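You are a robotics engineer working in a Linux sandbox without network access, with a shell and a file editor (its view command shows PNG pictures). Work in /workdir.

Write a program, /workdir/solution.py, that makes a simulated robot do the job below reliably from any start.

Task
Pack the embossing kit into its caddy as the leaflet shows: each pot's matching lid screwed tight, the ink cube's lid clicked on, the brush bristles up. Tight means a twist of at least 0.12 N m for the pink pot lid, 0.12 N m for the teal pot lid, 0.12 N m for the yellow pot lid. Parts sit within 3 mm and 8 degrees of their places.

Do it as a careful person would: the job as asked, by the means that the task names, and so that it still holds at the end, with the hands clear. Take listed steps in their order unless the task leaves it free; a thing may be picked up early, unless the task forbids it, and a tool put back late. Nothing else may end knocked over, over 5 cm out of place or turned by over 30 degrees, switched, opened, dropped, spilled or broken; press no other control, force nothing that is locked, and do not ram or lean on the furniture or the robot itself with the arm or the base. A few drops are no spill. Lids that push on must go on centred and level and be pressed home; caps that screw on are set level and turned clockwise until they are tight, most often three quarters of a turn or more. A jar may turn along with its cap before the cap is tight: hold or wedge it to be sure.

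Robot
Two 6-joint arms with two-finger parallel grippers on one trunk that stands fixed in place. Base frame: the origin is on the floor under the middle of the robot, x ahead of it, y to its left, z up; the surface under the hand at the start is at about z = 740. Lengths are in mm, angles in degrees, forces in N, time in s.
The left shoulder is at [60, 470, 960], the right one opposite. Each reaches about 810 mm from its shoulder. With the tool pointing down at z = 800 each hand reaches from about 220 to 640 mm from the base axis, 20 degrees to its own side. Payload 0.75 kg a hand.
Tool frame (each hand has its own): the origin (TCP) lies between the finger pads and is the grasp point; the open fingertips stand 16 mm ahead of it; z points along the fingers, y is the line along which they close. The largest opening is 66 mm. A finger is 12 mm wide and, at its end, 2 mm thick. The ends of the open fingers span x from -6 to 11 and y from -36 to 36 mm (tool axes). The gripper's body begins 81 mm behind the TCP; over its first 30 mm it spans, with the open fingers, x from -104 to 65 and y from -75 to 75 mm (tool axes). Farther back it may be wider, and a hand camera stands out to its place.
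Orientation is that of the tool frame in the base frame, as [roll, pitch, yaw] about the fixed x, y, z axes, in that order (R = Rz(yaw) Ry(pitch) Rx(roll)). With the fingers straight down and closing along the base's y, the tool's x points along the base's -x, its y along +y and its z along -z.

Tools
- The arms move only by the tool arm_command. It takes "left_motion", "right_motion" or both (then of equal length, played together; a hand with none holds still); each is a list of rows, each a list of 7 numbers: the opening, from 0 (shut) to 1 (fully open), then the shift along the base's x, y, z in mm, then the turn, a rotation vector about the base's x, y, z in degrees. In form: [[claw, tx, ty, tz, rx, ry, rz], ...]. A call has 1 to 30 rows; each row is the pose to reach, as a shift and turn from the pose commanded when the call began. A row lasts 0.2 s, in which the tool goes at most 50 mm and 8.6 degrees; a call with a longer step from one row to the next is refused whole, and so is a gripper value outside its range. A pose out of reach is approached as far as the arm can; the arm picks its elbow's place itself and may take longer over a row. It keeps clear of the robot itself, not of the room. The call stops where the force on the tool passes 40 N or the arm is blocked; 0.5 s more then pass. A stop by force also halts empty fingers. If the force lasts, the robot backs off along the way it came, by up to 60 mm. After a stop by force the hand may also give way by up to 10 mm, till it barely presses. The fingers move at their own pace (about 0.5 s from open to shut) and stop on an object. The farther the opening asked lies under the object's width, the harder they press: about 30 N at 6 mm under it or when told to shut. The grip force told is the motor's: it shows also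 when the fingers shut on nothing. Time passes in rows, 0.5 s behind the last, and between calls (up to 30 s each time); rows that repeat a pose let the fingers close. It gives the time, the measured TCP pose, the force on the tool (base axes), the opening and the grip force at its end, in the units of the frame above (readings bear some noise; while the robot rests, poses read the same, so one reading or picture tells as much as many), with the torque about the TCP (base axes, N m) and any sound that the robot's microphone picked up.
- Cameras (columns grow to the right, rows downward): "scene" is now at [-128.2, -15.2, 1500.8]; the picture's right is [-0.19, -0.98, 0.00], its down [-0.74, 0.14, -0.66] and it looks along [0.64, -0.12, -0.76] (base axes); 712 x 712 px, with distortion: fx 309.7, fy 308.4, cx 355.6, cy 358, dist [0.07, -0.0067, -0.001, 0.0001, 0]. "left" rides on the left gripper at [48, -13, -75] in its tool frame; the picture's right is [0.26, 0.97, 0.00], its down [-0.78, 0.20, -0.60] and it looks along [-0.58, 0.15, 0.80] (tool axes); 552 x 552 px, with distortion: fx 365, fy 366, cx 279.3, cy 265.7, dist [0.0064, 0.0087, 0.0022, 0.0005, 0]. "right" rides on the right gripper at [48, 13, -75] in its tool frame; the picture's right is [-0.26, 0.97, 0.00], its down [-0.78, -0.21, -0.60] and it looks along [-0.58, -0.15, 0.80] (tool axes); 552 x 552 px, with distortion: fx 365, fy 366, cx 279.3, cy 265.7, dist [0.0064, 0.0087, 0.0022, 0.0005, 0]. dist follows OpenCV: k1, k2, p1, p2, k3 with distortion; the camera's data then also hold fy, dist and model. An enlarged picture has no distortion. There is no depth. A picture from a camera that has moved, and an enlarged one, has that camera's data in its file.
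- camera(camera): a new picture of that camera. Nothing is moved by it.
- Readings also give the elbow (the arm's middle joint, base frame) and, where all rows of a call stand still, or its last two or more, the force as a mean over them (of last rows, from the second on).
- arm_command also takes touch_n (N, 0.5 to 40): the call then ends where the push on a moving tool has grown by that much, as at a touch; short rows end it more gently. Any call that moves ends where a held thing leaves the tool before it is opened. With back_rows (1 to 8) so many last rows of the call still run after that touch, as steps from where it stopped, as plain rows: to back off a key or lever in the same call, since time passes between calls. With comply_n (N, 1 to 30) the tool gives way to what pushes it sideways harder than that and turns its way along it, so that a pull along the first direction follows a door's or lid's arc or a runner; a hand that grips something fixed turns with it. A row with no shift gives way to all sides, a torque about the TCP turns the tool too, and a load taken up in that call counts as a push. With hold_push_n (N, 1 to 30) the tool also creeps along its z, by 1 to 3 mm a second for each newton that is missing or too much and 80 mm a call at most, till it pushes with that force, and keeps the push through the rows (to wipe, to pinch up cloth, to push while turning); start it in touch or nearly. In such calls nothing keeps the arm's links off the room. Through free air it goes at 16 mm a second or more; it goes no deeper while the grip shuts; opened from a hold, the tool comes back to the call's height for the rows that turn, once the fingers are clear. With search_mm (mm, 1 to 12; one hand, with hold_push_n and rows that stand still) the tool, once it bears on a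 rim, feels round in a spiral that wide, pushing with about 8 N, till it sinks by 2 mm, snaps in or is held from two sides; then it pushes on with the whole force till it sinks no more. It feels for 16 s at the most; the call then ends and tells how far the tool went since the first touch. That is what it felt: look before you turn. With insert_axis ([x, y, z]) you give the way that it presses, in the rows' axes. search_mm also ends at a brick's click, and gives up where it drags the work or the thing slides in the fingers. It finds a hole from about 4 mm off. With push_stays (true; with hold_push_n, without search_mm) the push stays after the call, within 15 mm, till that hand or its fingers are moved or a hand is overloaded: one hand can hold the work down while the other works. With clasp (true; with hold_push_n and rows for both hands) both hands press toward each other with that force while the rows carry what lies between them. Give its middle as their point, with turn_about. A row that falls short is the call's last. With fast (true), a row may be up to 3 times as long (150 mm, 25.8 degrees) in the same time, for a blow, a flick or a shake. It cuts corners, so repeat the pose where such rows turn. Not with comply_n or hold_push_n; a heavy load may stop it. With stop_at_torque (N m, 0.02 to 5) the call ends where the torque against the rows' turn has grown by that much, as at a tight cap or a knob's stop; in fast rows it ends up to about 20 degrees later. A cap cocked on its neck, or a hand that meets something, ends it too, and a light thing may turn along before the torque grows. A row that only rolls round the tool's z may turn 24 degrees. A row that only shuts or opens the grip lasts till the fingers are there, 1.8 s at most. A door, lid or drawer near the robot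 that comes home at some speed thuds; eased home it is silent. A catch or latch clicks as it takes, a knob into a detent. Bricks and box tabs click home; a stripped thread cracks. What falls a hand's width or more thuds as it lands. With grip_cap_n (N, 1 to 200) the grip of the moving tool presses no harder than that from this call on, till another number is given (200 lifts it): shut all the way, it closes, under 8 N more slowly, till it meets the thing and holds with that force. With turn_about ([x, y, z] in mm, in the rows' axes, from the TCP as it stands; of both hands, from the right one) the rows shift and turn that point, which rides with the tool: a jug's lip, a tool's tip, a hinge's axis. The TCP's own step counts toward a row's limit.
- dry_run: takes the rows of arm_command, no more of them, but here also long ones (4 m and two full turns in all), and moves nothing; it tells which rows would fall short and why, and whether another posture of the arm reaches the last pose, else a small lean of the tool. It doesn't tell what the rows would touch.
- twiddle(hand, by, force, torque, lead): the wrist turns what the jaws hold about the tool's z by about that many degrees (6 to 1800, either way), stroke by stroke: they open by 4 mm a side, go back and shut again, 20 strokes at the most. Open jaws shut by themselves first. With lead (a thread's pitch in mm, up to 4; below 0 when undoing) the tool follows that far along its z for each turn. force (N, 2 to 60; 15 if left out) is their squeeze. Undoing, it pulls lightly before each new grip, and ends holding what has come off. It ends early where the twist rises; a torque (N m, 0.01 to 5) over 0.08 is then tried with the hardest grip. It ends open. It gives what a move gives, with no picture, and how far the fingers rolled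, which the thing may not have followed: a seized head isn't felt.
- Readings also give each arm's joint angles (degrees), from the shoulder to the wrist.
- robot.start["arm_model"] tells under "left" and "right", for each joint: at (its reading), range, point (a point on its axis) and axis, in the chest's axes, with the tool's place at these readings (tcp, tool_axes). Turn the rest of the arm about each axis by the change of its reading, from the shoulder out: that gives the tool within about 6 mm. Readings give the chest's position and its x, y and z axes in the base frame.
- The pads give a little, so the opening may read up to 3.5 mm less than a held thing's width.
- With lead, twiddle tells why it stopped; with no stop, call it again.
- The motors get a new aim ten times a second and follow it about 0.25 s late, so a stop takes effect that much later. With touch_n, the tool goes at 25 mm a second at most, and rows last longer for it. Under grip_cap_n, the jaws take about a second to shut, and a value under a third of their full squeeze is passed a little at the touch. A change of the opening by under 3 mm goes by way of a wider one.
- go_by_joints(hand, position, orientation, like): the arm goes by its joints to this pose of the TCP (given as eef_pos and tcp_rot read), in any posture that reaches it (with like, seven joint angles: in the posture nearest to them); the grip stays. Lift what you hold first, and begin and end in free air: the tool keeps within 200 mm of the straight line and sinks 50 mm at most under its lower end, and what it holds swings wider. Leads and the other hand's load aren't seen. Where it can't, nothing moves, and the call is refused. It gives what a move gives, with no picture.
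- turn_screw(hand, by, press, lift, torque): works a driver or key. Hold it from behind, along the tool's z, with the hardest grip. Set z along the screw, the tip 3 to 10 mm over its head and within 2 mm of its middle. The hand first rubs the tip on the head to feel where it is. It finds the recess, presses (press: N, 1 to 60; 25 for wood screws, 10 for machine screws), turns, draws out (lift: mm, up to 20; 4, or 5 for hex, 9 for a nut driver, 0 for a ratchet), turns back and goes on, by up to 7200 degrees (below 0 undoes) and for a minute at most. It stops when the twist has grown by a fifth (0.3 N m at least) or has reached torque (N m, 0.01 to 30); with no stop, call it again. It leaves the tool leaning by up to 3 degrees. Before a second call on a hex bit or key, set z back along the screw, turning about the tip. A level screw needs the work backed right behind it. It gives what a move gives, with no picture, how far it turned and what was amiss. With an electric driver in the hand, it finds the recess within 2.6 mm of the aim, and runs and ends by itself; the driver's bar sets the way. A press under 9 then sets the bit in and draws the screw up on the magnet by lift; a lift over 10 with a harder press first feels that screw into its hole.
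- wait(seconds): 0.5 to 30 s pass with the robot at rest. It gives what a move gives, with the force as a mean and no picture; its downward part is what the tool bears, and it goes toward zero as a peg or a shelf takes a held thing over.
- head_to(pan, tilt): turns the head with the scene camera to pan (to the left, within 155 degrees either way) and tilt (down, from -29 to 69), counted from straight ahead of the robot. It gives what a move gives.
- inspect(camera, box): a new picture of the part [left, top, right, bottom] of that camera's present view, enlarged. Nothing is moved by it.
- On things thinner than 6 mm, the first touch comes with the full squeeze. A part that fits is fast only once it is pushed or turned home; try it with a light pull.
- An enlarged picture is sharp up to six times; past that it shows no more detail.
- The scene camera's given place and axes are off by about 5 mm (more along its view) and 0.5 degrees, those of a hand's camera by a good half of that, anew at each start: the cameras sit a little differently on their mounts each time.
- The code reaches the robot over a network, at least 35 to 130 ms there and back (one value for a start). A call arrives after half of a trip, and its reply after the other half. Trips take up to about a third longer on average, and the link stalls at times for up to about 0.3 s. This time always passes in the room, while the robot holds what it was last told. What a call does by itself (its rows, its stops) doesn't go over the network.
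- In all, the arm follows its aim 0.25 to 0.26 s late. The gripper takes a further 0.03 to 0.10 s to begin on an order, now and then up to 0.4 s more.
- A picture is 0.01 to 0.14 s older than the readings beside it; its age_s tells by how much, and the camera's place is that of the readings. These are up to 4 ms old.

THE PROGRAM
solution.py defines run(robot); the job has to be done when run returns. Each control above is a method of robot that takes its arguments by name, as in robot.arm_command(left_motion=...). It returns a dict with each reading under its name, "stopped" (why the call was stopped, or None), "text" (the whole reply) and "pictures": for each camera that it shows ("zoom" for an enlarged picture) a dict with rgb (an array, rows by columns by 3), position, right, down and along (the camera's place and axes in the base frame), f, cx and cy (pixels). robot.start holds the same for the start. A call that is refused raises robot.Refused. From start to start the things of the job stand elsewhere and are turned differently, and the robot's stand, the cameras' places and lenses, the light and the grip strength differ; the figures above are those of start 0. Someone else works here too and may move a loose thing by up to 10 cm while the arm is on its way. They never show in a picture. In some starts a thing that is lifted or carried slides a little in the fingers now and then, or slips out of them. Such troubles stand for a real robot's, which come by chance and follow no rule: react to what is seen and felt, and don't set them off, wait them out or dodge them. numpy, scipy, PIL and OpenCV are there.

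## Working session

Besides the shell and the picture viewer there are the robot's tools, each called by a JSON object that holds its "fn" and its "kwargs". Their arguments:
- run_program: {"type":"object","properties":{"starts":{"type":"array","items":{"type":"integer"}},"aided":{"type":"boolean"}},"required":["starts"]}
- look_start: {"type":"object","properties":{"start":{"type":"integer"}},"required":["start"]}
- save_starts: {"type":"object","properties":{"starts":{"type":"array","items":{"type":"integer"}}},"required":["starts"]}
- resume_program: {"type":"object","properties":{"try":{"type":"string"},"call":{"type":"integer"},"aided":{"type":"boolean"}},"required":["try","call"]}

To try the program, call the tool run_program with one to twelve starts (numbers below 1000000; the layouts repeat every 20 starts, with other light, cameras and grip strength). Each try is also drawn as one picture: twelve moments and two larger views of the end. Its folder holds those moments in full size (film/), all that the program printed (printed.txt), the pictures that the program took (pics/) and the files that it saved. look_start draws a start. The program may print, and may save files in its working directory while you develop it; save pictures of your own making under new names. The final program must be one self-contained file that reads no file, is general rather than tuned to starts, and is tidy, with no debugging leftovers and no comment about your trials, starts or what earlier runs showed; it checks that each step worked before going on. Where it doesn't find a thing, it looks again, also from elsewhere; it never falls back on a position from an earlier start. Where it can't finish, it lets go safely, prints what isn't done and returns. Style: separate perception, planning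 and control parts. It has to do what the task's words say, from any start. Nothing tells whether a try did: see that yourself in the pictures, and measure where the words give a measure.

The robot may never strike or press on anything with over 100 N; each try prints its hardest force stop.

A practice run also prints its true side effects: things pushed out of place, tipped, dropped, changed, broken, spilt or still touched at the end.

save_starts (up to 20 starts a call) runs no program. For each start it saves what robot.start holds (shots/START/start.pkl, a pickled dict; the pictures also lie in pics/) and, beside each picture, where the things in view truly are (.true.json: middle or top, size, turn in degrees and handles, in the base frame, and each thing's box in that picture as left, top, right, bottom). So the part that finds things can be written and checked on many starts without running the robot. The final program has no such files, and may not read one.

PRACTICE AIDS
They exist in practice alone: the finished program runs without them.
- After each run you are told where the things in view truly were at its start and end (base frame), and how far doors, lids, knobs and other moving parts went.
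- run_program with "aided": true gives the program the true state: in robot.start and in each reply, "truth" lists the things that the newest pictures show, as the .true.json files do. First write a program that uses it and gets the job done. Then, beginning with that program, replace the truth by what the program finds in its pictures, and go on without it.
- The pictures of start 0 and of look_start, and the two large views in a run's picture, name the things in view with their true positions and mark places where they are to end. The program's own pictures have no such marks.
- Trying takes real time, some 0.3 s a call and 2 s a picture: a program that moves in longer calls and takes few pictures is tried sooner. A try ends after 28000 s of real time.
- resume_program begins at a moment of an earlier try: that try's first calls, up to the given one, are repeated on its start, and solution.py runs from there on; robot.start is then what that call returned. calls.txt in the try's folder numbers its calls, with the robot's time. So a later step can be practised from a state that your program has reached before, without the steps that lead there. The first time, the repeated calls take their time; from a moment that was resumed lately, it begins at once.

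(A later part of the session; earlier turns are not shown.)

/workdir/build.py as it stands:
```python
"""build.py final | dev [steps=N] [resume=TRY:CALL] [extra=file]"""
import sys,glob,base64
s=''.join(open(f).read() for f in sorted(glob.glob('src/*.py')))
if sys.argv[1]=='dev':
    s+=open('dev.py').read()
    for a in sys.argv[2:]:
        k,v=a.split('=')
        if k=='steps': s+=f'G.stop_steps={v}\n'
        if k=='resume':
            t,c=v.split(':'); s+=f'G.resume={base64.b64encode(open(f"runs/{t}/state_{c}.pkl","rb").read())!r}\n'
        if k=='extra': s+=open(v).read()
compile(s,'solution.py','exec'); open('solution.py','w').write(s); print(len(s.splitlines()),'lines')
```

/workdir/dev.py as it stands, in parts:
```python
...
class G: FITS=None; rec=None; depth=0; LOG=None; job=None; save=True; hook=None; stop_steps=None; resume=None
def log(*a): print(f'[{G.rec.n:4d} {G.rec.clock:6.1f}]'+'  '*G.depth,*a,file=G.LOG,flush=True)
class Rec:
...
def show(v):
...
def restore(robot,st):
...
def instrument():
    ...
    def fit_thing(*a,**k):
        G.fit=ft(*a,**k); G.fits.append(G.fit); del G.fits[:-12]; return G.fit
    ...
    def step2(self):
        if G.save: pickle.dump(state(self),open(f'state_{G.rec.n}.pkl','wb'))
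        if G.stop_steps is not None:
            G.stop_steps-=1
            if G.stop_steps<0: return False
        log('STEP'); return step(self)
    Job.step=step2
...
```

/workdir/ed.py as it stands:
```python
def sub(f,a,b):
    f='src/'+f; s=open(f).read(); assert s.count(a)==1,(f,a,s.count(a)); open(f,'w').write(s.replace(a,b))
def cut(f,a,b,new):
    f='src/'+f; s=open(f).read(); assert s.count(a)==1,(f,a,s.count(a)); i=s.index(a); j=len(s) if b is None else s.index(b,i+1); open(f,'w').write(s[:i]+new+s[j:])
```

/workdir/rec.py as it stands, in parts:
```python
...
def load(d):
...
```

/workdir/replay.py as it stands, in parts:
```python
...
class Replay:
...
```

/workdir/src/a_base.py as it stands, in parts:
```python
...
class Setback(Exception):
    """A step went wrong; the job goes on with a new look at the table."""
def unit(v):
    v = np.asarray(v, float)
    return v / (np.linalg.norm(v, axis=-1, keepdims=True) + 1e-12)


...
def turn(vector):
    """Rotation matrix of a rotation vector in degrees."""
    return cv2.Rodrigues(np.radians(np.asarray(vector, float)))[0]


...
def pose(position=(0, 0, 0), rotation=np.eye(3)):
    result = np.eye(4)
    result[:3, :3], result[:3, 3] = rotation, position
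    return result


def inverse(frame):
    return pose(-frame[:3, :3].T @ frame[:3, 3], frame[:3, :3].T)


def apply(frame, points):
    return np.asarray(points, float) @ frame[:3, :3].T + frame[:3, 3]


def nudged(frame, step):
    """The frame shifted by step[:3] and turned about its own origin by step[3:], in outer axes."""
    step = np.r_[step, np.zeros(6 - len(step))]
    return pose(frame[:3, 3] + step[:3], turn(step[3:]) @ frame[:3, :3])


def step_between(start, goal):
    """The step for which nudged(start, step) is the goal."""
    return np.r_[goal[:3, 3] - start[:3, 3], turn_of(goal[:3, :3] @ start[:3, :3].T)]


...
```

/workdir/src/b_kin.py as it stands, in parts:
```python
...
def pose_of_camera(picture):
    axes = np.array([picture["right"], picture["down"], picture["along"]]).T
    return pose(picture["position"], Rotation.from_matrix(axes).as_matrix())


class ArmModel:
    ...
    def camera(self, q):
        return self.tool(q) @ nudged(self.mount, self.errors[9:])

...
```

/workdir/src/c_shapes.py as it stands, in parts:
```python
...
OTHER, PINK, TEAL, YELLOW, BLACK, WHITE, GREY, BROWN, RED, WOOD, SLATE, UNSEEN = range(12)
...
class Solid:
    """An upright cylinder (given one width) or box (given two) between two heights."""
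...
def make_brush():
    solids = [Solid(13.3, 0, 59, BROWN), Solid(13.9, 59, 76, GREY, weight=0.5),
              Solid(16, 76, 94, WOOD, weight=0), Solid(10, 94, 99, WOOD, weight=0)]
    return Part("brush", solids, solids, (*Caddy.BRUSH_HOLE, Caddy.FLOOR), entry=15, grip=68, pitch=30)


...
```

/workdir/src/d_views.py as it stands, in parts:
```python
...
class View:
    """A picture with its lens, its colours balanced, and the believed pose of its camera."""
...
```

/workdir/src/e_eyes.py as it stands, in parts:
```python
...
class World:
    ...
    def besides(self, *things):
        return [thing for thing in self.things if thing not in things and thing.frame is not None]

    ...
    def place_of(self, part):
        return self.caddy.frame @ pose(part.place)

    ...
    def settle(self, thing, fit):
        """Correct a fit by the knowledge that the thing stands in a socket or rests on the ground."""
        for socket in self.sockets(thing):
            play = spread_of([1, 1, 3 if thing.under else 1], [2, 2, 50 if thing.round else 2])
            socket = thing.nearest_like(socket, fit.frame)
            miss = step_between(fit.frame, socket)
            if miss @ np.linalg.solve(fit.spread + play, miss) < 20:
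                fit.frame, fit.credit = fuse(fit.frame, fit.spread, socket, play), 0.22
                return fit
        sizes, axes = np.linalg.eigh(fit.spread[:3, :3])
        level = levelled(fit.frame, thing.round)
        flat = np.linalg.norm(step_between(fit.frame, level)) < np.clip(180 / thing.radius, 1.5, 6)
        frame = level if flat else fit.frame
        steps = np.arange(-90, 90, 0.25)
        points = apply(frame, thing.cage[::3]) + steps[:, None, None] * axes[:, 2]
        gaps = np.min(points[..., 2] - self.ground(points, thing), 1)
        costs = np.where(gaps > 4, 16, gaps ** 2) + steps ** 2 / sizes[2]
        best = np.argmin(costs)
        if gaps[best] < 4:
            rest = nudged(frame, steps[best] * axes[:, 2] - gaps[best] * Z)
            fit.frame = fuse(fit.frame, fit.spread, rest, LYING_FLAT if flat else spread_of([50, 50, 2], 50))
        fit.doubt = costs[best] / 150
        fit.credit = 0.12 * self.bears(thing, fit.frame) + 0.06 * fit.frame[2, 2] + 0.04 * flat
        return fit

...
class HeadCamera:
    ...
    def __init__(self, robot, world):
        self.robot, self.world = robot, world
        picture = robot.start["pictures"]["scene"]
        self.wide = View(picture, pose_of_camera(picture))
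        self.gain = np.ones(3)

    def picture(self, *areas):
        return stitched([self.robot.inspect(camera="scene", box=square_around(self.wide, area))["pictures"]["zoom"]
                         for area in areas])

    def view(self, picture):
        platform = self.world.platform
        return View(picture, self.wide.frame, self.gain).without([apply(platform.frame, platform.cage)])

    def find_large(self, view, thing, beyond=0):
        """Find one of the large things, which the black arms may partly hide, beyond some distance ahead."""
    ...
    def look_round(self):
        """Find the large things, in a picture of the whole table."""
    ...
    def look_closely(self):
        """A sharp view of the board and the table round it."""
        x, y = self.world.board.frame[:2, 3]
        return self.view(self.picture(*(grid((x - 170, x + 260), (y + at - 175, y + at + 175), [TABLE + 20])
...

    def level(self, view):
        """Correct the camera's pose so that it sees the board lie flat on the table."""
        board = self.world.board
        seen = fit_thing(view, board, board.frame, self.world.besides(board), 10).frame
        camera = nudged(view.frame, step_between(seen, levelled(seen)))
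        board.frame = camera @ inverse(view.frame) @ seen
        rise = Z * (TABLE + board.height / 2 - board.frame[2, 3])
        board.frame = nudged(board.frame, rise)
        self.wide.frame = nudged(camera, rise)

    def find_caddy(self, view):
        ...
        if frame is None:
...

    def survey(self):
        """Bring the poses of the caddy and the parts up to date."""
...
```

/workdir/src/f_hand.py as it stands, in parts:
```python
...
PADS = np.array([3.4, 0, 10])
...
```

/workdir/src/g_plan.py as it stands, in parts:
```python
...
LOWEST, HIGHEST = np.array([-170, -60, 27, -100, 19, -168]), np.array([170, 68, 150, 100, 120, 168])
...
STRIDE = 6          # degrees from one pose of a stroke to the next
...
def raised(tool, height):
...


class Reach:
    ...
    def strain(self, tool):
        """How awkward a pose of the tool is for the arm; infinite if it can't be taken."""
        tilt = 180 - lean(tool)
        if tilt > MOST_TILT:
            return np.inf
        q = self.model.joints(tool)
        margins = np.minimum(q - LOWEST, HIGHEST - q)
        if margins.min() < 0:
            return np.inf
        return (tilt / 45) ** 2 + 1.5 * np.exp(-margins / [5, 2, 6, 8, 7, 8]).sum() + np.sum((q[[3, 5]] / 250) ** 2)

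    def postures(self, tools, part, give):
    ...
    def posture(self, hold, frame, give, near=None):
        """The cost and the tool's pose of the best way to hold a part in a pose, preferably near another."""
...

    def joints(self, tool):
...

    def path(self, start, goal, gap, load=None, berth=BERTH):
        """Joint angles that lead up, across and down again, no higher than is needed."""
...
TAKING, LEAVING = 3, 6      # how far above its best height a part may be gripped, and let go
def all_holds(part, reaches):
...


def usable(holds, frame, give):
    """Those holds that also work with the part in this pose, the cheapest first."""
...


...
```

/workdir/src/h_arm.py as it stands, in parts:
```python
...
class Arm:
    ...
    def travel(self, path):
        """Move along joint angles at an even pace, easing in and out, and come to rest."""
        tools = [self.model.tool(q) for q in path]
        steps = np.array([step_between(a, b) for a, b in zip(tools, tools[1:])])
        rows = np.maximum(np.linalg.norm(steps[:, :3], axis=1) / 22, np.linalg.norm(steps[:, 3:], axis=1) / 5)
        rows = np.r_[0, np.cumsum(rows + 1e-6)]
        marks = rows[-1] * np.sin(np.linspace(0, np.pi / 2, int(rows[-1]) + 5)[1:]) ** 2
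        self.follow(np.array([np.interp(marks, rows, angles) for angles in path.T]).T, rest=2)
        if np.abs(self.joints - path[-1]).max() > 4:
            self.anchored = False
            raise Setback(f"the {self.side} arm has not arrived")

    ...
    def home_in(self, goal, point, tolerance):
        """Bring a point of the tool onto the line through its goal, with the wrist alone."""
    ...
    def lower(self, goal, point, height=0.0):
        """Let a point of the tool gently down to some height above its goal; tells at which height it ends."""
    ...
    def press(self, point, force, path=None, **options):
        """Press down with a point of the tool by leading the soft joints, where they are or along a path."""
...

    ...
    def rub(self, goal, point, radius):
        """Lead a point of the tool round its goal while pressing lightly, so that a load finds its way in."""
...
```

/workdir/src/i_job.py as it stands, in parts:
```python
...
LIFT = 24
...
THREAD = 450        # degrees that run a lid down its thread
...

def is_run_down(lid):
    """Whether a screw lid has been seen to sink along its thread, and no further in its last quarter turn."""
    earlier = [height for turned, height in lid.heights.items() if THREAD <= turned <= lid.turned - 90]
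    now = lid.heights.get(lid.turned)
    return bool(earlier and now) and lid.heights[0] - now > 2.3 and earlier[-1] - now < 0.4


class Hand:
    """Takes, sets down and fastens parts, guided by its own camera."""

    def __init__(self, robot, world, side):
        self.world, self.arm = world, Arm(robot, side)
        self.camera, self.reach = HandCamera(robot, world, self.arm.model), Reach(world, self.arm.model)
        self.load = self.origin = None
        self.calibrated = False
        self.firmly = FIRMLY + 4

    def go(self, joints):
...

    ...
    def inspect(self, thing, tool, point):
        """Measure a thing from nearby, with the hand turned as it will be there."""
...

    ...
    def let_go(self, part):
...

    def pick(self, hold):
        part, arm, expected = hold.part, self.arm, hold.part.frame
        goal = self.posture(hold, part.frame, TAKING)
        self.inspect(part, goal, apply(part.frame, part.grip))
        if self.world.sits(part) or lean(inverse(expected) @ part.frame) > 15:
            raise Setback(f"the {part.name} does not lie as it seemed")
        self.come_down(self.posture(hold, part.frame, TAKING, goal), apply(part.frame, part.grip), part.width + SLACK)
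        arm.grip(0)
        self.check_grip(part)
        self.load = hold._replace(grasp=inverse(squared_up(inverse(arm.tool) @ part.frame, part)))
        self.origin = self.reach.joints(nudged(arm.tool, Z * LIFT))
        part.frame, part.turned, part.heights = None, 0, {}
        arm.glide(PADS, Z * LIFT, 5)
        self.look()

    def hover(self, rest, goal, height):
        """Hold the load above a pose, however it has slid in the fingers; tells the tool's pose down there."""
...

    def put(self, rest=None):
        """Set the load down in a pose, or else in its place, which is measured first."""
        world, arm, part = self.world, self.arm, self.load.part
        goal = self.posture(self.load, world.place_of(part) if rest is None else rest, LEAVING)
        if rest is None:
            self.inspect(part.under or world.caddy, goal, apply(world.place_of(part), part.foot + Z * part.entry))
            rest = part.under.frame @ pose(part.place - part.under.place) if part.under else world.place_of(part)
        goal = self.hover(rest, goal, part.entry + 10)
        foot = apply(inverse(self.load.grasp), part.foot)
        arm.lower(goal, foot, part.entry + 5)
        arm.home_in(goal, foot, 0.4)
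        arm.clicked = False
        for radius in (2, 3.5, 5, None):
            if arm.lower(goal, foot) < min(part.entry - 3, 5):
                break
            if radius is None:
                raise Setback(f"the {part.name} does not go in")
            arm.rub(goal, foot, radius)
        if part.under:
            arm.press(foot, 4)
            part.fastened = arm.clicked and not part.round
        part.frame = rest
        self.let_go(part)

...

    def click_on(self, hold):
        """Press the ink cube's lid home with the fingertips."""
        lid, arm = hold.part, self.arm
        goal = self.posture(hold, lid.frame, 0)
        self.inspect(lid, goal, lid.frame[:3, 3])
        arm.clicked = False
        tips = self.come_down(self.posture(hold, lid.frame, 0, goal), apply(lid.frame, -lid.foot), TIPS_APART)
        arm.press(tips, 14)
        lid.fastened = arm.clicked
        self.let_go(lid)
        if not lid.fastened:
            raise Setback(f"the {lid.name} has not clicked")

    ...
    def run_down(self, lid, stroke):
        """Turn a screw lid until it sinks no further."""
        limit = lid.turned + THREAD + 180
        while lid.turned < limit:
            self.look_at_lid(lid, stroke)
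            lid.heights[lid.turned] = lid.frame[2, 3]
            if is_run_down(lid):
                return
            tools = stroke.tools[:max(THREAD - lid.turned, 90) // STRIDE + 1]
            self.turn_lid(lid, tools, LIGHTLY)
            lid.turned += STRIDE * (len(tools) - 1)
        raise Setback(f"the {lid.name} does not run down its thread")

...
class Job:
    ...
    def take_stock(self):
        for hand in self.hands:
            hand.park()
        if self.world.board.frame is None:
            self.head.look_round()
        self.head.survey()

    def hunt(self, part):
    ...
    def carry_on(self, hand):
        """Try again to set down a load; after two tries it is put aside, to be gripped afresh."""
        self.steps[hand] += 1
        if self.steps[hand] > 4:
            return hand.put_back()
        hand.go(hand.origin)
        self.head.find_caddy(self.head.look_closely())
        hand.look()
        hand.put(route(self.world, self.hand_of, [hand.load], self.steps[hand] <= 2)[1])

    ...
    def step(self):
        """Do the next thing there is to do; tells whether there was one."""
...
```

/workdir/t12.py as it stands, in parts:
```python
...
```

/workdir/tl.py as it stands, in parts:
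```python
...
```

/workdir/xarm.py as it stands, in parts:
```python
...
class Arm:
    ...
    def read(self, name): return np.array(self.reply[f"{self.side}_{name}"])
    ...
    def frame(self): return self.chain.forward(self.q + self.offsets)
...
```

```bash
cd /workdir && cat > /tmp/e.py <<'EOF'
from ed import *
sub('c_shapes.py','Solid(13.3, 0, 59, BROWN), Solid(13.9, 59, 76','Solid(13.6, 0, 59, BROWN), Solid(14.2, 59, 76')
sub('e_eyes.py','''        costs = np.where(gaps > 4, 16, gaps ** 2) + steps ** 2 / sizes[2]
''','''        costs = np.where((gaps > 4) & (thing is not self.caddy), 16, gaps ** 2) + steps ** 2 / sizes[2]
''')
sub('e_eyes.py','''        seen = fit_thing(view, board, board.frame, self.world.besides(board), 10).frame
''','''        guesses = [nudged(board.frame, depth * unit(board.frame[:3, 3] - view.eye)) for depth in (0, -20, 20)]
        seen = max((fit_thing(view, board, guess, self.world.besides(board), 30, width=24) for guess in guesses),
                   key=lambda fit: fit.support).frame
''')
sub('e_eyes.py','''        picture = robot.start["pictures"]["scene"]
        self.wide = View(picture, pose_of_camera(picture))
        self.gain = np.ones(3)
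''','''        picture = robot.start["pictures"]["scene"]
        self.given = pose_of_camera(picture)
        self.wide, self.gain = View(picture, self.given), np.ones(3)
        self.bearings = itertools.cycle([(-20, 45), (5, 55), (-8, 50)])

    def turn_aside(self):
        """Turn the head, for another view of the table."""
        pan, tilt = next(self.bearings)
        self.robot.head_to(pan=pan, tilt=tilt)
        picture = self.robot.camera(camera="scene")["pictures"]["scene"]
        correction, self.given = inverse(self.given) @ self.wide.frame, pose_of_camera(picture)
        self.wide = View(picture, self.given @ correction)
''')
sub('h_arm.py','''        if np.abs(self.joints - path[-1]).max() > 4:
''','''        if np.abs(self.joints - path[-1]).max() > 15 or np.linalg.norm(step_between(self.tool, tools[-1])) > 25:
''')
sub('g_plan.py','''        margins = np.minimum(q - LOWEST, HIGHEST - q)
        if margins.min() < 0:
            return np.inf
        return (tilt / 45) ** 2 + 1.5 * np.exp(-margins / [5, 2, 6, 8, 7, 8]).sum() + np.sum((q[[3, 5]] / 250) ** 2)
''','''        margins = np.minimum(q - LOWEST, HIGHEST - q) / [5, 2, 6, 8, 7, 8]
        if margins.min() < 0:
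            return np.inf
        tightness = 1.5 * np.exp(-margins) + 4 * np.exp(-3 * margins)
        return (tilt / 45) ** 2 + tightness.sum() + np.sum((q[[3, 5]] / 250) ** 2)
''')
cut('i_job.py','def is_run_down','class Hand:','''def is_run_down(lid):
    """Whether a screw lid has been seen to sink along its thread, and no further in its last half turn."""
    earlier = [height for turned, height in lid.heights.items() if THREAD <= turned <= lid.turned - 180]
    now = lid.heights.get(lid.turned)
    return bool(earlier and now) and lid.heights[0] - now > 2.6 and earlier[-1] - now < 0.65


''')
sub('i_job.py','limit = lid.turned + THREAD + 180','limit = lid.turned + 2 * THREAD')
sub('i_job.py','tools = stroke.tools[:max(THREAD - lid.turned, 90) // STRIDE + 1]','tools = stroke.tools[:max(THREAD - lid.turned, 180) // STRIDE + 1]')
sub('i_job.py','''        self.load = self.origin = None
        self.calibrated = False
''','''        self.load = self.origin = None      # what it holds, and the tool's pose in which it took that
        self.misses = 0                     # how often in a row a load has not gone in
        self.calibrated = False
''')
sub('i_job.py','self.origin = self.reach.joints(nudged(arm.tool, Z * LIFT))','self.origin = arm.tool')
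cut('i_job.py','    def put(self, rest=None):','    def click_on','''    def insert(self, goal):
        """Lower the load into a pose and seat a lid there; tells whether it went in."""
        arm, part = self.arm, self.load.part
        foot, depth = apply(inverse(self.load.grasp), part.foot), min(part.entry - 3, 5)
        arm.lower(goal, foot, part.entry + 5)
        arm.home_in(goal, foot, 0.4)
        arm.clicked = False
        if arm.lower(goal, foot) > depth and not arm.clicked:
            arm.rub(goal, foot, 2)
            if arm.lower(goal, foot) > depth and not arm.clicked:
                return False
        if part.under:
            arm.press(foot, 4)
            part.fastened = arm.clicked and not part.round
        return True

    def put(self, rest=None):
        """Set the load down in a pose, or else in its place, which is measured first."""
        world, part = self.world, self.load.part
        goal = self.posture(self.load, world.place_of(part) if rest is None else rest, LEAVING)
        if rest is None:
            self.inspect(part.under or world.caddy, goal, apply(world.place_of(part), part.foot + Z * part.entry))
            rest = part.under.frame @ pose(part.place - part.under.place) if part.under else world.place_of(part)
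        goal = self.hover(rest, goal, part.entry + 10)
        # After a miss the aim varies along the line of sight, where the camera judges least well.
        if not self.insert(nudged(goal, np.cross(goal[:3, 1], Z) * (0, -1.5, 1.5)[self.misses % 3])):
            self.misses += 1
            raise Setback(f"the {part.name} does not go in")
        part.frame, self.misses = rest, 0
        self.let_go(part)

    def go_back(self):
        self.go(self.reach.joints(raised(self.origin, LIFT)))

    def put_back(self):
        """Set a load down where it was taken from."""
        if self.load:
            self.go_back()
            with contextlib.suppress(Setback):
                self.arm.home_in(self.origin, PADS, 0.4)
            self.arm.lower(self.origin, PADS)
            self.let_go(self.load.part)

''')
sub('i_job.py','''        if self.world.board.frame is None:
            self.head.look_round()
        self.head.survey()
''','''        try:
            if self.world.caddy.frame is None:
                self.head.look_round()
            self.head.survey()
        except Setback:
            self.head.turn_aside()
            raise
''')
sub('i_job.py','''        hand.go(hand.origin)
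        self.head.find_caddy(self.head.look_closely())
''','''        hand.go_back()
        with contextlib.suppress(Setback):      # the arm may hide the caddy
            self.head.find_caddy(self.head.look_closely())
''')
EOF
PYTHONPATH=. python /tmp/e.py && python build.py dev && cat t3.py && python t12.py 48 47 57 && time python t3.py
```

```text
1996 lines
"""offline planning test on the worlds that t4.py found"""
import sys; ARG=sys.argv[1:]; sys.argv=['x']
exec(open('t4.py').read().split("if __name__")[0])
def world_of(s):
    w=World()
    for t,f in zip(w.things,pickle.load(open(f'/tmp/w{s}.pkl','rb')).values()): t.frame=f
    return w,[Reach(w,ArmModel(load(D[s])[0][2],h)) for h in('left','right')]
def pitch(g): return round(np.degrees(np.arctan2(g[2,0],-g[2,2])))
def plan(s):
    w,RS=world_of(s); t0=time.time(); o=[str([len([*r.lookouts(w.caddy.frame[:3,3],280)]) for r in RS])]
    for p in w.parts:
        o.append('|'+''.join(x[0] for x in p.name.split()))
        try:
            while p.frame is not None:
                hs=usable(all_holds(p,RS),p.frame,TAKING)
                if not hs: raise Setback('nohold')
                h,rest=route(w,RS,hs); o.append('%s%d(%.1f)'%(h.reach.model.side[0].upper(),pitch(h.grasp),h.cost)); r=h.reach
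                a=r.posture(h,p.frame,TAKING)[1]; q=r.viewpoint(a,apply(p.frame,p.grip),66); r.path(r.parked,q,66); r.path(q,r.joints(raised(a,14)),66)
                p.frame=None; b=r.posture(h,w.place_of(p) if rest is None else rest,LEAVING)[1]
                q=r.viewpoint(b,apply(b@inverse(h.grasp),p.foot+Z*p.entry),p.width,h); r.path(r.joints(raised(a,24)),q,p.width,h); r.path(q,r.joints(raised(b,p.entry+10)),p.width,h)
                p.frame=rest
        except Setback as e: o.append('FAIL '+str(e))
        p.frame=w.place_of(p)
        if p in w.lids:
            for f,c in((Reach.long_strokes,'s'),(Reach.firm_strokes,'f')):
                S=sorted((x for r in RS for x in f(r,p)),key=lambda x:x.cost)
                if not S: o.append('NOSTROKE'); continue
                x=S[0]; Q=np.array([x.reach.joints(t) for t in on_lid(p,x.tools)]); o.append(f'{c}{x.reach.model.side[0]}{-pitch(x.tools[-1])}/'+(str(6*len(Q)-6) if c=='s' else f'{Q[0,2]:.0f},{Q[-1,4]:.0f}{(Q[-1]-Q[0])[1:3].round(1)}'))
    return ' '.join([s,*o,'%.0fs'%(time.time()-t0)])
if __name__=='__main__':
    with Pool(2) as p:
        for o in p.imap(plan,ARG or [str(s) for s in range(20,40)]): print(o,flush=True)
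48: [0.81 z   1.7 lean 1.1] [0.92 z  10.6 lean 0.3] [0.92 z  10.6 lean 0.3]  caddy free z -0.5 lean 0.3 settled 0.0 0.1
47: [0.91 z  -7.7 lean 0.5] [0.91 z  -7.7 lean 0.5] [0.91 z  -7.7 lean 0.5]  caddy free z -4.1 lean 0.4 settled -0.1 0.0
57: [0.85 z  -2.3 lean 0.4] [0.85 z  -2.3 lean 0.4] [0.85 z  -2.3 lean 0.4]  caddy free z -0.3 lean 0.1 settled 0.0 0.0
20 [29, 174] |pp R-20(0.7) |tp R0(0.1) |yp L40(2.9) |pl R0(0.3) sr0/270 fr15/100,38[-0.2 -0.6] |tl R0(0.1) sr0/270 fr15/91,42[-0.2 -0.6] |yl L-20(1.1) sr0/270 fr15/78,48[-0.1 -0.7] |ic R0(0.7) |icl R10(0.6) |b R-20(0.8) 5s
21 [141, 63] |pp L0(0.1) |tp L0(0.1) |yp L40(2.7) |pl R-20(0.8) sl0/270 fl15/93,41[-0.2 -0.6] |tl R-30(1.7) sl0/270 fl15/79,47[-0.1 -0.7] |yl R0(0.1) L-20(1.4) sl10/96 fl20/69,47[-0.4 -0.9] |ic L0(0.9) |icl R10(0.8) |b R-30(1.3) 6s
22 [20, 187] |pp R0(0.0) |tp R-20(0.6) |yp L-30(2.1) |pl R0(0.1) sr0/270 fr15/106,35[-0.3 -0.6] |tl R0(0.1) sr0/270 fr15/93,41[-0.2 -0.6] |yl R0(0.5) sr0/270 fr15/76,49[-0.1 -0.7] |ic L0(0.0) R0(0.7) |icl R10(0.7) |b R-20(0.8) 6s
23 [121, 73] |pp L-20(0.7) |tp L-30(0.8) |yp L0(0.0) |pl R-20(0.8) sr0/270 fr20/76,43[-0.4 -0.8] |tl R-20(1.2) sl0/270 fl20/77,43[-0.4 -0.8] |yl R-30(1.8) sl0/270 fl15/87,44[-0.1 -0.6] |ic R-30(2.2) |icl R-30(1.6) |b R-40(2.7) 5s
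24 [150, 137] |pp L0(0.1) |tp L0(0.0) |yp L-10(0.3) |pl L30(1.9) sl0/270 fr20/69,47[-0.4 -0.9] |tl R-20(0.7) sl0/270 fr20/63,50[-0.3 -1. ] |yl R-20(0.9) sl10/66 fl20/63,50[-0.3 -1. ] |ic R-30(1.4) R0(0.7) |icl R0(0.4) |b R-20(0.8) 6s
25 [61, 185] |pp L-10(0.3) |tp R-20(0.6) |yp R-30(1.3) |pl R0(0.1) sr0/270 fl20/73,45[-0.4 -0.9] |tl R10(0.5) sr0/270 fr15/79,48[-0.1 -0.7] |yl R10(0.6) sr0/270 fr15/74,50[-0.  -0.8] |ic L-20(2.2) |icl R0(0.5) |b R-20(0.9) 6s
26 [30, 121] |pp L0(0.0) R-20(0.6) |tp R0(0.1) |yp L-20(0.6) |pl R0(0.1) sr0/270 fr15/80,47[-0.1 -0.7] |tl R0(0.3) sr0/270 fr20/78,43[-0.5 -0.8] |yl R-10(0.4) sr10/78 fr20/66,48[-0.3 -1. ] |ic L0(0.0) R-20(1.4) |icl R-10(0.9) |b R-30(1.2) 7s
27 [108, 128] |pp L-40(2.3) |tp L-20(0.8) |yp L0(0.1) |pl R0(0.3) sr0/270 fr20/75,44[-0.4 -0.8] |tl R0(0.1) sr0/270 fr15/76,49[-0.1 -0.7] |yl R0(0.4) sr0/270 fl20/78,42[-0.5 -0.8] |ic L-20(3.7) |icl R-20(1.5) |b R-20(0.8) 5s
28 [46, 115] |pp L-20(1.0) |tp L-40(2.6) |yp L0(0.0) R-10(0.1) |pl R-30(1.5) sl30/42 fl30/58,41[-1.5 -1.5] |tl R-20(0.9) sr20/60 fr25/64,44[-0.8 -1.1] |yl R0(0.4) sr0/270 fr20/74,44[-0.4 -0.9] |ic L30(2.2) |icl R-10(0.6) |b R-20(0.8) 6s
29 [94, 133] |pp L40(2.7) |tp L-20(0.8) |yp L-40(2.5) |pl R30(1.6) sl0/270 fl20/69,47[-0.4 -0.9] |tl R-10(0.5) sr10/78 fr20/66,48[-0.3 -1. ] |yl R0(0.1) sr0/270 fr15/77,49[-0.1 -0.7] |ic L0(1.0) |icl R10(0.6) |b R-20(0.9) 5s
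30 [121, 48] |pp L-10(0.4) |tp L-20(0.5) |yp L-20(1.0) |pl R-20(0.6) L-10(0.4) sl10/78 fl20/66,48[-0.3 -1. ] |tl L-20(0.8) sl20/60 fl25/65,43[-0.8 -1.1] |yl R-20(1.0) sr20/60 fr25/63,44[-0.8 -1.2] |ic L0(0.8) |icl L-20(0.8) |b R-20(0.8) 6s
31 [94, 62] |pp L-10(0.3) |tp L-20(0.9) |yp L-40(2.5) |pl L-20(0.7) sl10/66 fl20/64,49[-0.3 -1. ] |tl L-20(1.1) sl30/42 fl30/59,40[-1.5 -1.4] |yl R-20(1.0) sr20/48 fr25/60,46[-0.8 -1.2] |ic L0(1.1) |icl R-30(3.7) |b R-20(0.7) 4s
32 [47, 134] |pp L-20(0.9) |tp L-40(2.6) |yp R0(0.0) |pl R-20(1.0) sl30/48 fr30/62,39[-1.6 -1.4] |tl R10(0.7) sr10/84 fr20/67,48[-0.3 -0.9] |yl R0(0.1) sr0/270 fr15/77,49[-0.1 -0.7] |ic L-20(2.2) |icl R0(0.3) |b R-20(0.8) 5s
33 [117, 161] |pp L-10(0.5) |tp L0(0.1) |yp L0(0.0) |pl R-20(0.9) sr0/270 fl20/61,51[-0.3 -1. ] |tl R-20(0.5) sr0/270 fl20/76,43[-0.4 -0.8] |yl R20(1.0) sl0/270 fl15/81,47[-0.1 -0.7] |ic L20(2.0) |icl R0(0.2) |b R-20(0.8) 5s
34 [42, 156] |pp R0(0.1) |tp L-30(1.6) |yp L20(0.8) |pl R0(0.1) sr0/270 fr15/98,39[-0.2 -0.6] |tl R0(0.1) sr0/270 fr15/89,43[-0.1 -0.6] |yl R0(0.2) sr0/270 fr15/76,49[-0.1 -0.7] |ic L0(0.1) R0(0.8) |icl R0(0.5) |b R-20(0.8) 6s
35 [47, 177] |pp R-10(0.3) |tp R-10(0.2) |yp R-30(1.3) |pl R-10(0.5) sr10/90 fr20/68,47[-0.4 -0.9] |tl R10(0.5) sr0/270 fr15/79,48[-0.1 -0.7] |yl R0(0.1) sr0/270 fr15/92,42[-0.2 -0.6] |ic L-20(2.1) |icl R0(0.3) |b R-20(0.9) 6s
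36 [12, 222] |pp L-10(0.2) R-20(0.6) |tp R10(0.2) |yp R-10(0.3) |pl R-30(1.5) sr0/270 fr15/85,45[-0.1 -0.7] |tl R10(0.4) sr0/270 fr15/102,37[-0.2 -0.6] |yl R0(0.3) sr0/270 fr15/116,31[-0.3 -0.5] |ic R0(0.7) |icl R0(0.1) |b R-10(0.9) 7s
37 [47, 77] |pp L-40(2.8) |tp R-20(0.6) |yp L-20(0.5) |pl R0(0.3) sr0/270 fr20/76,44[-0.4 -0.8] |tl R-20(0.9) sr20/60 fr25/65,43[-0.8 -1.1] |yl R-30(1.5) sl10/66 fl20/64,49[-0.3 -1. ] |ic L0(0.0) R-30(2.1) |icl R30(1.6) |b R-40(2.4) 5s
38 [98, 179] |pp L0(0.0) |tp L-10(0.2) |yp L-20(0.6) |pl R0(0.3) sr0/270 fl15/76,49[-0.1 -0.7] |tl L-40(2.9) sr0/270 fl20/70,46[-0.4 -0.9] |yl R-10(0.5) sr10/84 fr20/67,48[-0.3 -0.9] |ic L20(1.7) |icl R0(0.2) |b R-20(0.8) 5s
39 [34, 106] |pp L-30(1.3) |tp L-20(0.7) R-20(0.7) |yp L-20(0.5) R-10(0.2) |pl R-30(1.7) sr40/42 fl35/56,36[-2.5 -1.9] |tl R-20(0.8) sr20/42 fr25/58,47[-0.7 -1.3] |yl R-10(0.5) sr10/78 fr20/66,48[-0.3 -0.9] |ic R-20(1.4) |icl R10(0.8) |b R-20(0.8) 6s
real	0m58.052s
user	1m52.634s
sys	0m0.114s
```

```bash
cd /workdir && ls runs/045_start43/state_6*; python - <<'EOF'
exec(open('replay.py').read())
R=load('045_start43'); G.LOG=open('/dev/null','w'); G.save=False
st=pickle.load(open('runs/045_start43/state_761.pkl','rb'))
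job=G.job=restore(Rec(Replay(R,761,762)),st); w=job.world; p=w.brush
hs=usable(all_holds(p,job.hand_of),p.frame,TAKING); print([show(h) for h in hs])
for h in usable(hs,w.place_of(p),LEAVING):
    c,t=h.reach.posture(h,w.place_of(p),LEAVING); print(show(h),c,h.reach.joints(t))
for h in hs:
    t=min([w.place_of(p)@l@h.grasp for l in p.likes],key=lambda t:h.reach.model.joints(t)[1]+abs(h.reach.model.joints(t)[5])/100); print(show(h),h.reach.model.joints(t).round(1))
EOF
```

```text
runs/045_start43/state_619.pkl
runs/045_start43/state_652.pkl
runs/045_start43/state_671.pkl
['Hold(brush,right,pitch -20,cost 0.5)', 'Hold(brush,right,pitch -30,cost 0.7)', 'Hold(brush,right,pitch -10,cost 0.8)', 'Hold(brush,right,pitch -40,cost 1.2)', 'Hold(brush,right,pitch 0,cost 1.4)', 'Hold(brush,right,pitch -50,cost 2.2)', 'Hold(brush,right,pitch 10,cost 2.6)', 'Hold(brush,right,pitch 20,cost 3.2)', 'Hold(brush,right,pitch 30,cost 3.5)', 'Hold(brush,right,pitch -60,cost 3.6)', 'Hold(brush,right,pitch 40,cost 3.8)', 'Hold(brush,right,pitch 50,cost 4.3)', 'Hold(brush,right,pitch 60,cost 4.9)']
Hold(brush,right,pitch -50,cost 3.9) 1.7260231023709305 [ 60.04  62.96  43.2  -42.62  33.7   53.37]
Hold(brush,right,pitch -40,cost 4.1) 2.886717798913654 [ 55.68  66.25  31.51 -11.06  42.49  12.66]
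Hold(brush,right,pitch 50,cost 6.2) 1.9035947764677494 [  60.24   62.2    45.76  -44.55   32.46 -124.23]
Hold(brush,right,pitch -60,cost 6.3) 2.7334236534274727 [ 46.89  60.86  53.66  68.32  26.54 -85.21]
Hold(brush,right,pitch 60,cost 8.1) 3.2224622819952122 [ 61.26  60.57  55.48 -76.74  25.57 -92.22]
Hold(brush,right,pitch 40,cost 8.2) 4.3109017576776045 [ 52.25  64.19  36.47   6.75  39.74 165.15]
Hold(brush,right,pitch -20,cost 0.5) [54.8 66.8 24.7 -5.7 68.3  8.4]
Hold(brush,right,pitch -30,cost 0.7) [55.2 67.9 24.7 -7.7 57.4  9.7]
Hold(brush,right,pitch -10,cost 0.8) [54.4 66.4 24.7 -4.1 78.6  7.5]
Hold(brush,right,pitch -40,cost 1.2) [ 55.7  66.2  31.5 -11.1  42.5  12.7]
Hold(brush,right,pitch 0,cost 1.4) [54.  66.5 24.7 -2.8 88.4  7. ]
Hold(brush,right,pitch -50,cost 2.2) [ 56.1  58.9  51.5 -22.4  20.8  24.1]
Hold(brush,right,pitch 10,cost 2.6) [53.7 67.  24.7 -1.6 97.8  6.7]
Hold(brush,right,pitch 20,cost 3.2) [ 53.4  67.9  24.7  -0.4 106.8   6.7]
Hold(brush,right,pitch 30,cost 3.5) [ 53.1  69.2  24.7   0.7 115.5   6.8]
Hold(brush,right,pitch -60,cost 3.6) [ 56.5  57.   61.7 -79.6   7.8  81.4]
Hold(brush,right,pitch 40,cost 3.8) [  55.8   64.1   36.7  -11.6   39.5 -166.6]
Hold(brush,right,pitch 50,cost 4.3) [  56.2   58.2   53.8  -24.1   19.2 -154. ]
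Hold(brush,right,pitch 60,cost 4.9) [ 56.5  56.9  63.  -88.3   7.7 -89.8]
```

```bash
cd /workdir && python - <<'EOF'
s=open('dev.py').read()
s=s.replace("        log('STEP'); return step(self)","        if G.rec.n>1450: return False\n        log('STEP'); return step(self)")
open('dev.py','w').write(s)
EOF
python build.py dev
```

```text
1997 lines
```

{"fn": "run_program", "kwargs": {"starts": [43,48,42,44,45,46], "aided": true}}

```text
start 43: the program ran to its end; ended at 1280 s after 720 calls; force stops 0; side effects: none; picture: runs/046_start43/film.png
truly, at the start (base frame, mm): kit caddy middle [463.0, 40.0, 760.0], turned 92.0 degrees; pink powder pot middle [420.0, 282.0, 773.0], turned 116.0 degrees; teal powder pot middle [613.0, 257.0, 768.0], turned 171.0 degrees; yellow powder pot middle [525.0, 392.0, 764.0], turned 125.0 degrees; mini ink cube middle [328.0, 83.0, 763.0], turned -83.0 degrees; dusting brush middle [472.0, -319.0, 803.0], turned 91.0 degrees; pink pot lid middle [581.0, -110.0, 755.0], turned 73.0 degrees; teal pot lid middle [423.0, -413.0, 746.0], turned 50.0 degrees; yellow pot lid middle [360.0, -260.0, 755.0], turned 91.0 degrees; ink cube lid middle [581.0, -223.0, 755.0], turned -106.0 degrees; embossing kit project board middle [451.0, -4.0, 744.0], turned -89.0 degrees; brush stand middle [472.0, -319.0, 760.0], turned -89.0 degrees
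truly, at the end (base frame, mm): kit caddy middle [460.0, 36.0, 760.0], turned 90.0 degrees; pink powder pot middle [429.0, -34.0, 780.0], turned 120.0 degrees; teal powder pot middle [429.0, 37.0, 780.0], turned -107.0 degrees; yellow powder pot middle [429.0, 106.0, 780.0], turned 162.0 degrees; mini ink cube middle [493.0, 0.0, 770.0], turned 180.0 degrees; dusting brush middle [494.0, 105.0, 805.0], turned 56.0 degrees; pink pot lid middle [429.0, -34.0, 801.0], turned 96.0 degrees; teal pot lid middle [429.0, 37.0, 801.0], turned 4.0 degrees; yellow pot lid middle [429.0, 106.0, 801.0], turned -155.0 degrees; ink cube lid middle [493.0, 0.0, 784.0], turned 0.0 degrees; brush stand middle [471.0, -319.0, 760.0], turned -89.0 degrees
The kit is packed.
calls 720 clock 1279.1 cpu 53

start 48: the program ran to its end; ended at 1598 s after 987 calls; force stops 0; side effects: none; picture: runs/046_start48/film.png
truly, at the start (base frame, mm): kit caddy middle [501.0, -55.0, 760.0], turned -90.0 degrees; pink powder pot middle [344.0, -38.0, 773.0], turned -126.0 degrees; teal powder pot middle [403.0, 277.0, 773.0], turned 107.0 degrees; yellow powder pot middle [558.0, 274.0, 773.0], turned 51.0 degrees; mini ink cube middle [451.0, 210.0, 763.0], turned 37.0 degrees; dusting brush middle [484.0, -369.0, 803.0], turned 90.0 degrees; pink pot lid middle [501.0, -199.0, 755.0], turned 0.0 degrees; teal pot lid middle [478.0, -287.0, 755.0], turned -179.0 degrees; yellow pot lid middle [405.0, -245.0, 755.0], turned -159.0 degrees; ink cube lid middle [581.0, -366.0, 755.0], turned 154.0 degrees; embossing kit project board middle [469.0, -54.0, 744.0], turned -90.0 degrees; brush stand middle [484.0, -369.0, 760.0], turned -90.0 degrees
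truly, at the end (base frame, mm): kit caddy middle [507.0, -41.0, 760.0], turned -92.0 degrees; pink powder pot middle [541.0, 29.0, 780.0], turned 85.0 degrees; teal powder pot middle [538.0, -42.0, 780.0], turned -83.0 degrees; yellow powder pot middle [535.0, -111.0, 780.0], turned 90.0 degrees; mini ink cube middle [476.0, -3.0, 770.0], turned -92.0 degrees; dusting brush middle [471.0, -110.0, 805.0], turned 173.0 degrees; pink pot lid middle [541.0, 29.0, 801.0], turned 9.0 degrees; teal pot lid middle [538.0, -42.0, 801.0], turned -54.0 degrees; yellow pot lid middle [535.0, -111.0, 801.0], turned -60.0 degrees; ink cube lid middle [476.0, -3.0, 784.0], turned -92.0 degrees; brush stand middle [482.0, -370.0, 760.0], turned -90.0 degrees
The kit is packed.
calls 987 clock 1597.4 cpu 62

start 42: the program ran to its end; ended at 1425 s after 808 calls; force stops 0; side effects: none; picture: runs/046_start42/film.png
truly, at the start (base frame, mm): kit caddy middle [483.0, -167.0, 760.0], turned 81.0 degrees; pink powder pot middle [276.0, -46.0, 773.0], turned -147.0 degrees; teal powder pot middle [457.0, 7.0, 773.0], turned -83.0 degrees; yellow powder pot middle [532.0, 113.0, 773.0], turned -118.0 degrees; mini ink cube middle [422.0, 119.0, 763.0], turned -54.0 degrees; dusting brush middle [420.0, -490.0, 803.0], turned 90.0 degrees; pink pot lid middle [503.0, -464.0, 755.0], turned -14.0 degrees; teal pot lid middle [310.0, -156.0, 755.0], turned -25.0 degrees; yellow pot lid middle [299.0, -291.0, 755.0], turned -78.0 degrees; ink cube lid middle [288.0, -471.0, 755.0], turned 103.0 degrees; embossing kit project board middle [405.0, -175.0, 744.0], turned -90.0 degrees; brush stand middle [420.0, -490.0, 760.0], turned -90.0 degrees; embossing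 kit leaflet middle [711.0, -164.0, 873.0], turned -82.0 degrees; teal t-shirt middle [609.0, -678.0, 776.0], its own corners (two of the hem, then the upper outer ends) [[605.0, -599.0, 745.0], [613.0, -671.0, 745.0], [511.0, -727.0, 745.0], [686.0, -623.0, 745.0]], the middle of its top edge [586.0, -762.0, 749.0], 20% lying open; shirt basket middle [600.0, -675.0, 765.0], turned -180.0 degrees
truly, at the end (base frame, mm): kit caddy middle [462.0, -193.0, 760.0], turned 79.0 degrees; pink powder pot middle [418.0, -256.0, 780.0], turned 59.0 degrees; teal powder pot middle [431.0, -187.0, 780.0], turned -3.0 degrees; yellow powder pot middle [444.0, -119.0, 780.0], turned 128.0 degrees; mini ink cube middle [487.0, -234.0, 770.0], turned -101.0 degrees; dusting brush middle [507.0, -130.0, 805.0], turned -155.0 degrees; pink pot lid middle [418.0, -256.0, 801.0], turned 166.0 degrees; teal pot lid middle [431.0, -187.0, 801.0], turned -14.0 degrees; yellow pot lid middle [444.0, -119.0, 801.0], turned 35.0 degrees; ink cube lid middle [487.0, -234.0, 784.0], turned 79.0 degrees; brush stand middle [419.0, -490.0, 760.0], turned -90.0 degrees; embossing kit project board middle [404.0, -175.0, 744.0], turned -90.0 degrees
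Setback: the yellow pot is not where it was
Setback: the yellow pot is not where it was
Setback: the yellow pot is not where it was
The kit is packed.
calls 808 clock 1424.3 cpu 66

start 44: the program ran to its end; ended at 1373 s after 797 calls; force stops 0; side effects: none; picture: runs/046_start44/film.png
truly, at the start (base frame, mm): kit caddy middle [389.0, 7.0, 760.0], turned -18.0 degrees; pink powder pot middle [346.0, 259.0, 773.0], turned 163.0 degrees; teal powder pot middle [358.0, 142.0, 773.0], turned 0.0 degrees; yellow powder pot middle [467.0, 197.0, 773.0], turned -110.0 degrees; mini ink cube middle [554.0, -46.0, 763.0], turned 76.0 degrees; dusting brush middle [464.0, -339.0, 803.0], turned 92.0 degrees; pink pot lid middle [551.0, 33.0, 755.0], turned -102.0 degrees; teal pot lid middle [574.0, -119.0, 755.0], turned -108.0 degrees; yellow pot lid middle [369.0, -168.0, 755.0], turned 82.0 degrees; ink cube lid middle [331.0, -293.0, 755.0], turned -100.0 degrees; embossing kit project board middle [436.0, -25.0, 744.0], turned -88.0 degrees; brush stand middle [464.0, -339.0, 760.0], turned -88.0 degrees
truly, at the end (base frame, mm): kit caddy middle [373.0, 14.0, 760.0], turned -19.0 degrees; pink powder pot middle [317.0, 66.0, 780.0], turned -3.0 degrees; teal powder pot middle [383.0, 43.0, 780.0], turned 77.0 degrees; yellow powder pot middle [448.0, 21.0, 780.0], turned -53.0 degrees; mini ink cube middle [328.0, -5.0, 770.0], turned -19.0 degrees; dusting brush middle [428.0, -40.0, 805.0], turned 161.0 degrees; pink pot lid middle [317.0, 66.0, 801.0], turned 150.0 degrees; teal pot lid middle [383.0, 43.0, 801.0], turned -108.0 degrees; yellow pot lid middle [448.0, 21.0, 801.0], turned 151.0 degrees; ink cube lid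 middle [328.0, -5.0, 784.0], turned -19.0 degrees; brush stand middle [464.0, -338.0, 760.0], turned -88.0 degrees
The kit is packed.
calls 797 clock 1372.5 cpu 60

start 45: the program ran to its end; ended at 1480 s after 778 calls; force stops 0; side effects: none; picture: runs/046_start45/film.png
truly, at the start (base frame, mm): kit caddy middle [413.0, -88.0, 760.0], turned -34.0 degrees; pink powder pot middle [415.0, 210.0, 773.0], turned 125.0 degrees; teal powder pot middle [397.0, 69.0, 773.0], turned 107.0 degrees; yellow powder pot middle [289.0, 164.0, 773.0], turned -66.0 degrees; mini ink cube middle [510.0, 206.0, 763.0], turned 116.0 degrees; dusting brush middle [420.0, -390.0, 803.0], turned 90.0 degrees; pink pot lid middle [465.0, -240.0, 755.0], turned 90.0 degrees; teal pot lid middle [337.0, -388.0, 755.0], turned 180.0 degrees; yellow pot lid middle [274.0, -304.0, 755.0], turned 133.0 degrees; ink cube lid middle [366.0, -455.0, 751.0], turned 103.0 degrees; brush stand middle [420.0, -390.0, 760.0], turned -90.0 degrees; embossing kit project board middle [405.0, -75.0, 744.0], turned -90.0 degrees; embossing kit leaflet middle [711.0, -32.0, 873.0], turned -92.0 degrees; teal t-shirt middle [609.0, -578.0, 776.0], its own corners (two of the hem, then the upper outer ends) [[605.0, -499.0, 745.0], [613.0, -571.0, 745.0], [511.0, -627.0, 745.0], [686.0, -523.0, 745.0]], the middle of its top edge [586.0, -662.0, 749.0], 20% lying open; shirt basket middle [600.0, -575.0, 765.0], turned -180.0 degrees
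truly, at the end (base frame, mm): kit caddy middle [412.0, -81.0, 760.0], turned -34.0 degrees; pink powder pot middle [370.0, -16.0, 780.0], turned 170.0 degrees; teal powder pot middle [428.0, -56.0, 780.0], turned 127.0 degrees; yellow powder pot middle [487.0, -95.0, 780.0], turned 0.0 degrees; mini ink cube middle [509.0, 206.0, 763.0], turned 116.0 degrees; dusting brush middle [451.0, -148.0, 805.0], turned -156.0 degrees; pink pot lid middle [370.0, -16.0, 801.0], turned 150.0 degrees; teal pot lid middle [428.0, -56.0, 801.0], turned 131.0 degrees; yellow pot lid middle [487.0, -95.0, 801.0], turned -156.0 degrees; ink cube lid middle [365.0, -456.0, 751.0], turned 103.0 degrees; brush stand middle [419.0, -390.0, 760.0], turned -90.0 degrees; teal t-shirt middle [609.0, -578.0, 776.0], its own corners (two of the hem, then the upper outer ends) [[605.0, -499.0, 745.0], [613.0, -571.0, 745.0], [511.0, -627.0, 745.0], [686.0, -523.0, 745.0]], the middle of its top edge [586.0, -662.0, 749.0], 20% lying open; shirt basket middle [600.0, -575.0, 765.0], turned -180.0 degrees
Setback: the teal pot is not where it was
Setback: the teal pot is not where it was
Setback: the teal pot is not where it was
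Setback: the yellow pot is not where it was
Setback: the yellow pot is not where it was
Setback: the yellow pot is not where it was
Setback: the ink cube is not where it was
Setback: the ink cube is not where it was
Setback: the ink cube is not where it was
Setback: the ink cube is not where it was
Setback: the ink cube is not where it was
Setback: the ink cube is not where it was
Setback: the ink cube is not where it was
Setback: the ink cube is not where it was
Setback: the ink cube is not where it was
Setback: the ink cube is not where it was
Setback: the ink cube is not where it was
Setback: the ink cube is not where it was
Not done: ink cube, ink cube lid.
calls 778 clock 1479.3 cpu 76

start 46: the program ran to its end; ended at 1444 s after 845 calls; force stops 0; side effects: none; picture: runs/046_start46/film.png
truly, at the start (base frame, mm): kit caddy middle [532.0, -91.0, 760.0], turned 106.0 degrees; pink powder pot middle [496.0, 233.0, 773.0], turned -97.0 degrees; teal powder pot middle [394.0, -41.0, 773.0], turned -9.0 degrees; yellow powder pot middle [622.0, 186.0, 773.0], turned -110.0 degrees; mini ink cube middle [509.0, 160.0, 763.0], turned -107.0 degrees; dusting brush middle [488.0, -436.0, 803.0], turned 88.0 degrees; pink pot lid middle [524.0, -354.0, 755.0], turned -118.0 degrees; teal pot lid middle [405.0, -462.0, 755.0], turned -41.0 degrees; yellow pot lid middle [580.0, -438.0, 755.0], turned -155.0 degrees; ink cube lid middle [381.0, -269.0, 755.0], turned -168.0 degrees; brush stand middle [488.0, -436.0, 760.0], turned -92.0 degrees; embossing kit project board middle [485.0, -121.0, 744.0], turned -92.0 degrees
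truly, at the end (base frame, mm): kit caddy middle [531.0, -96.0, 760.0], turned 106.0 degrees; pink powder pot middle [520.0, -172.0, 780.0], turned -93.0 degrees; teal powder pot middle [501.0, -105.0, 780.0], turned 68.0 degrees; yellow powder pot middle [483.0, -37.0, 780.0], turned -74.0 degrees; mini ink cube middle [572.0, -122.0, 770.0], turned -164.0 degrees; dusting brush middle [544.0, -20.0, 805.0], turned -159.0 degrees; pink pot lid middle [520.0, -172.0, 801.0], turned -111.0 degrees; teal pot lid middle [501.0, -105.0, 801.0], turned -1.0 degrees; yellow pot lid middle [483.0, -37.0, 801.0], turned -136.0 degrees; ink cube lid middle [572.0, -122.0, 784.0], turned 106.0 degrees; brush stand middle [488.0, -436.0, 760.0], turned -92.0 degrees
Setback: the yellow pot is not where it was
The kit is packed.
calls 845 clock 1443.8 cpu 66
```

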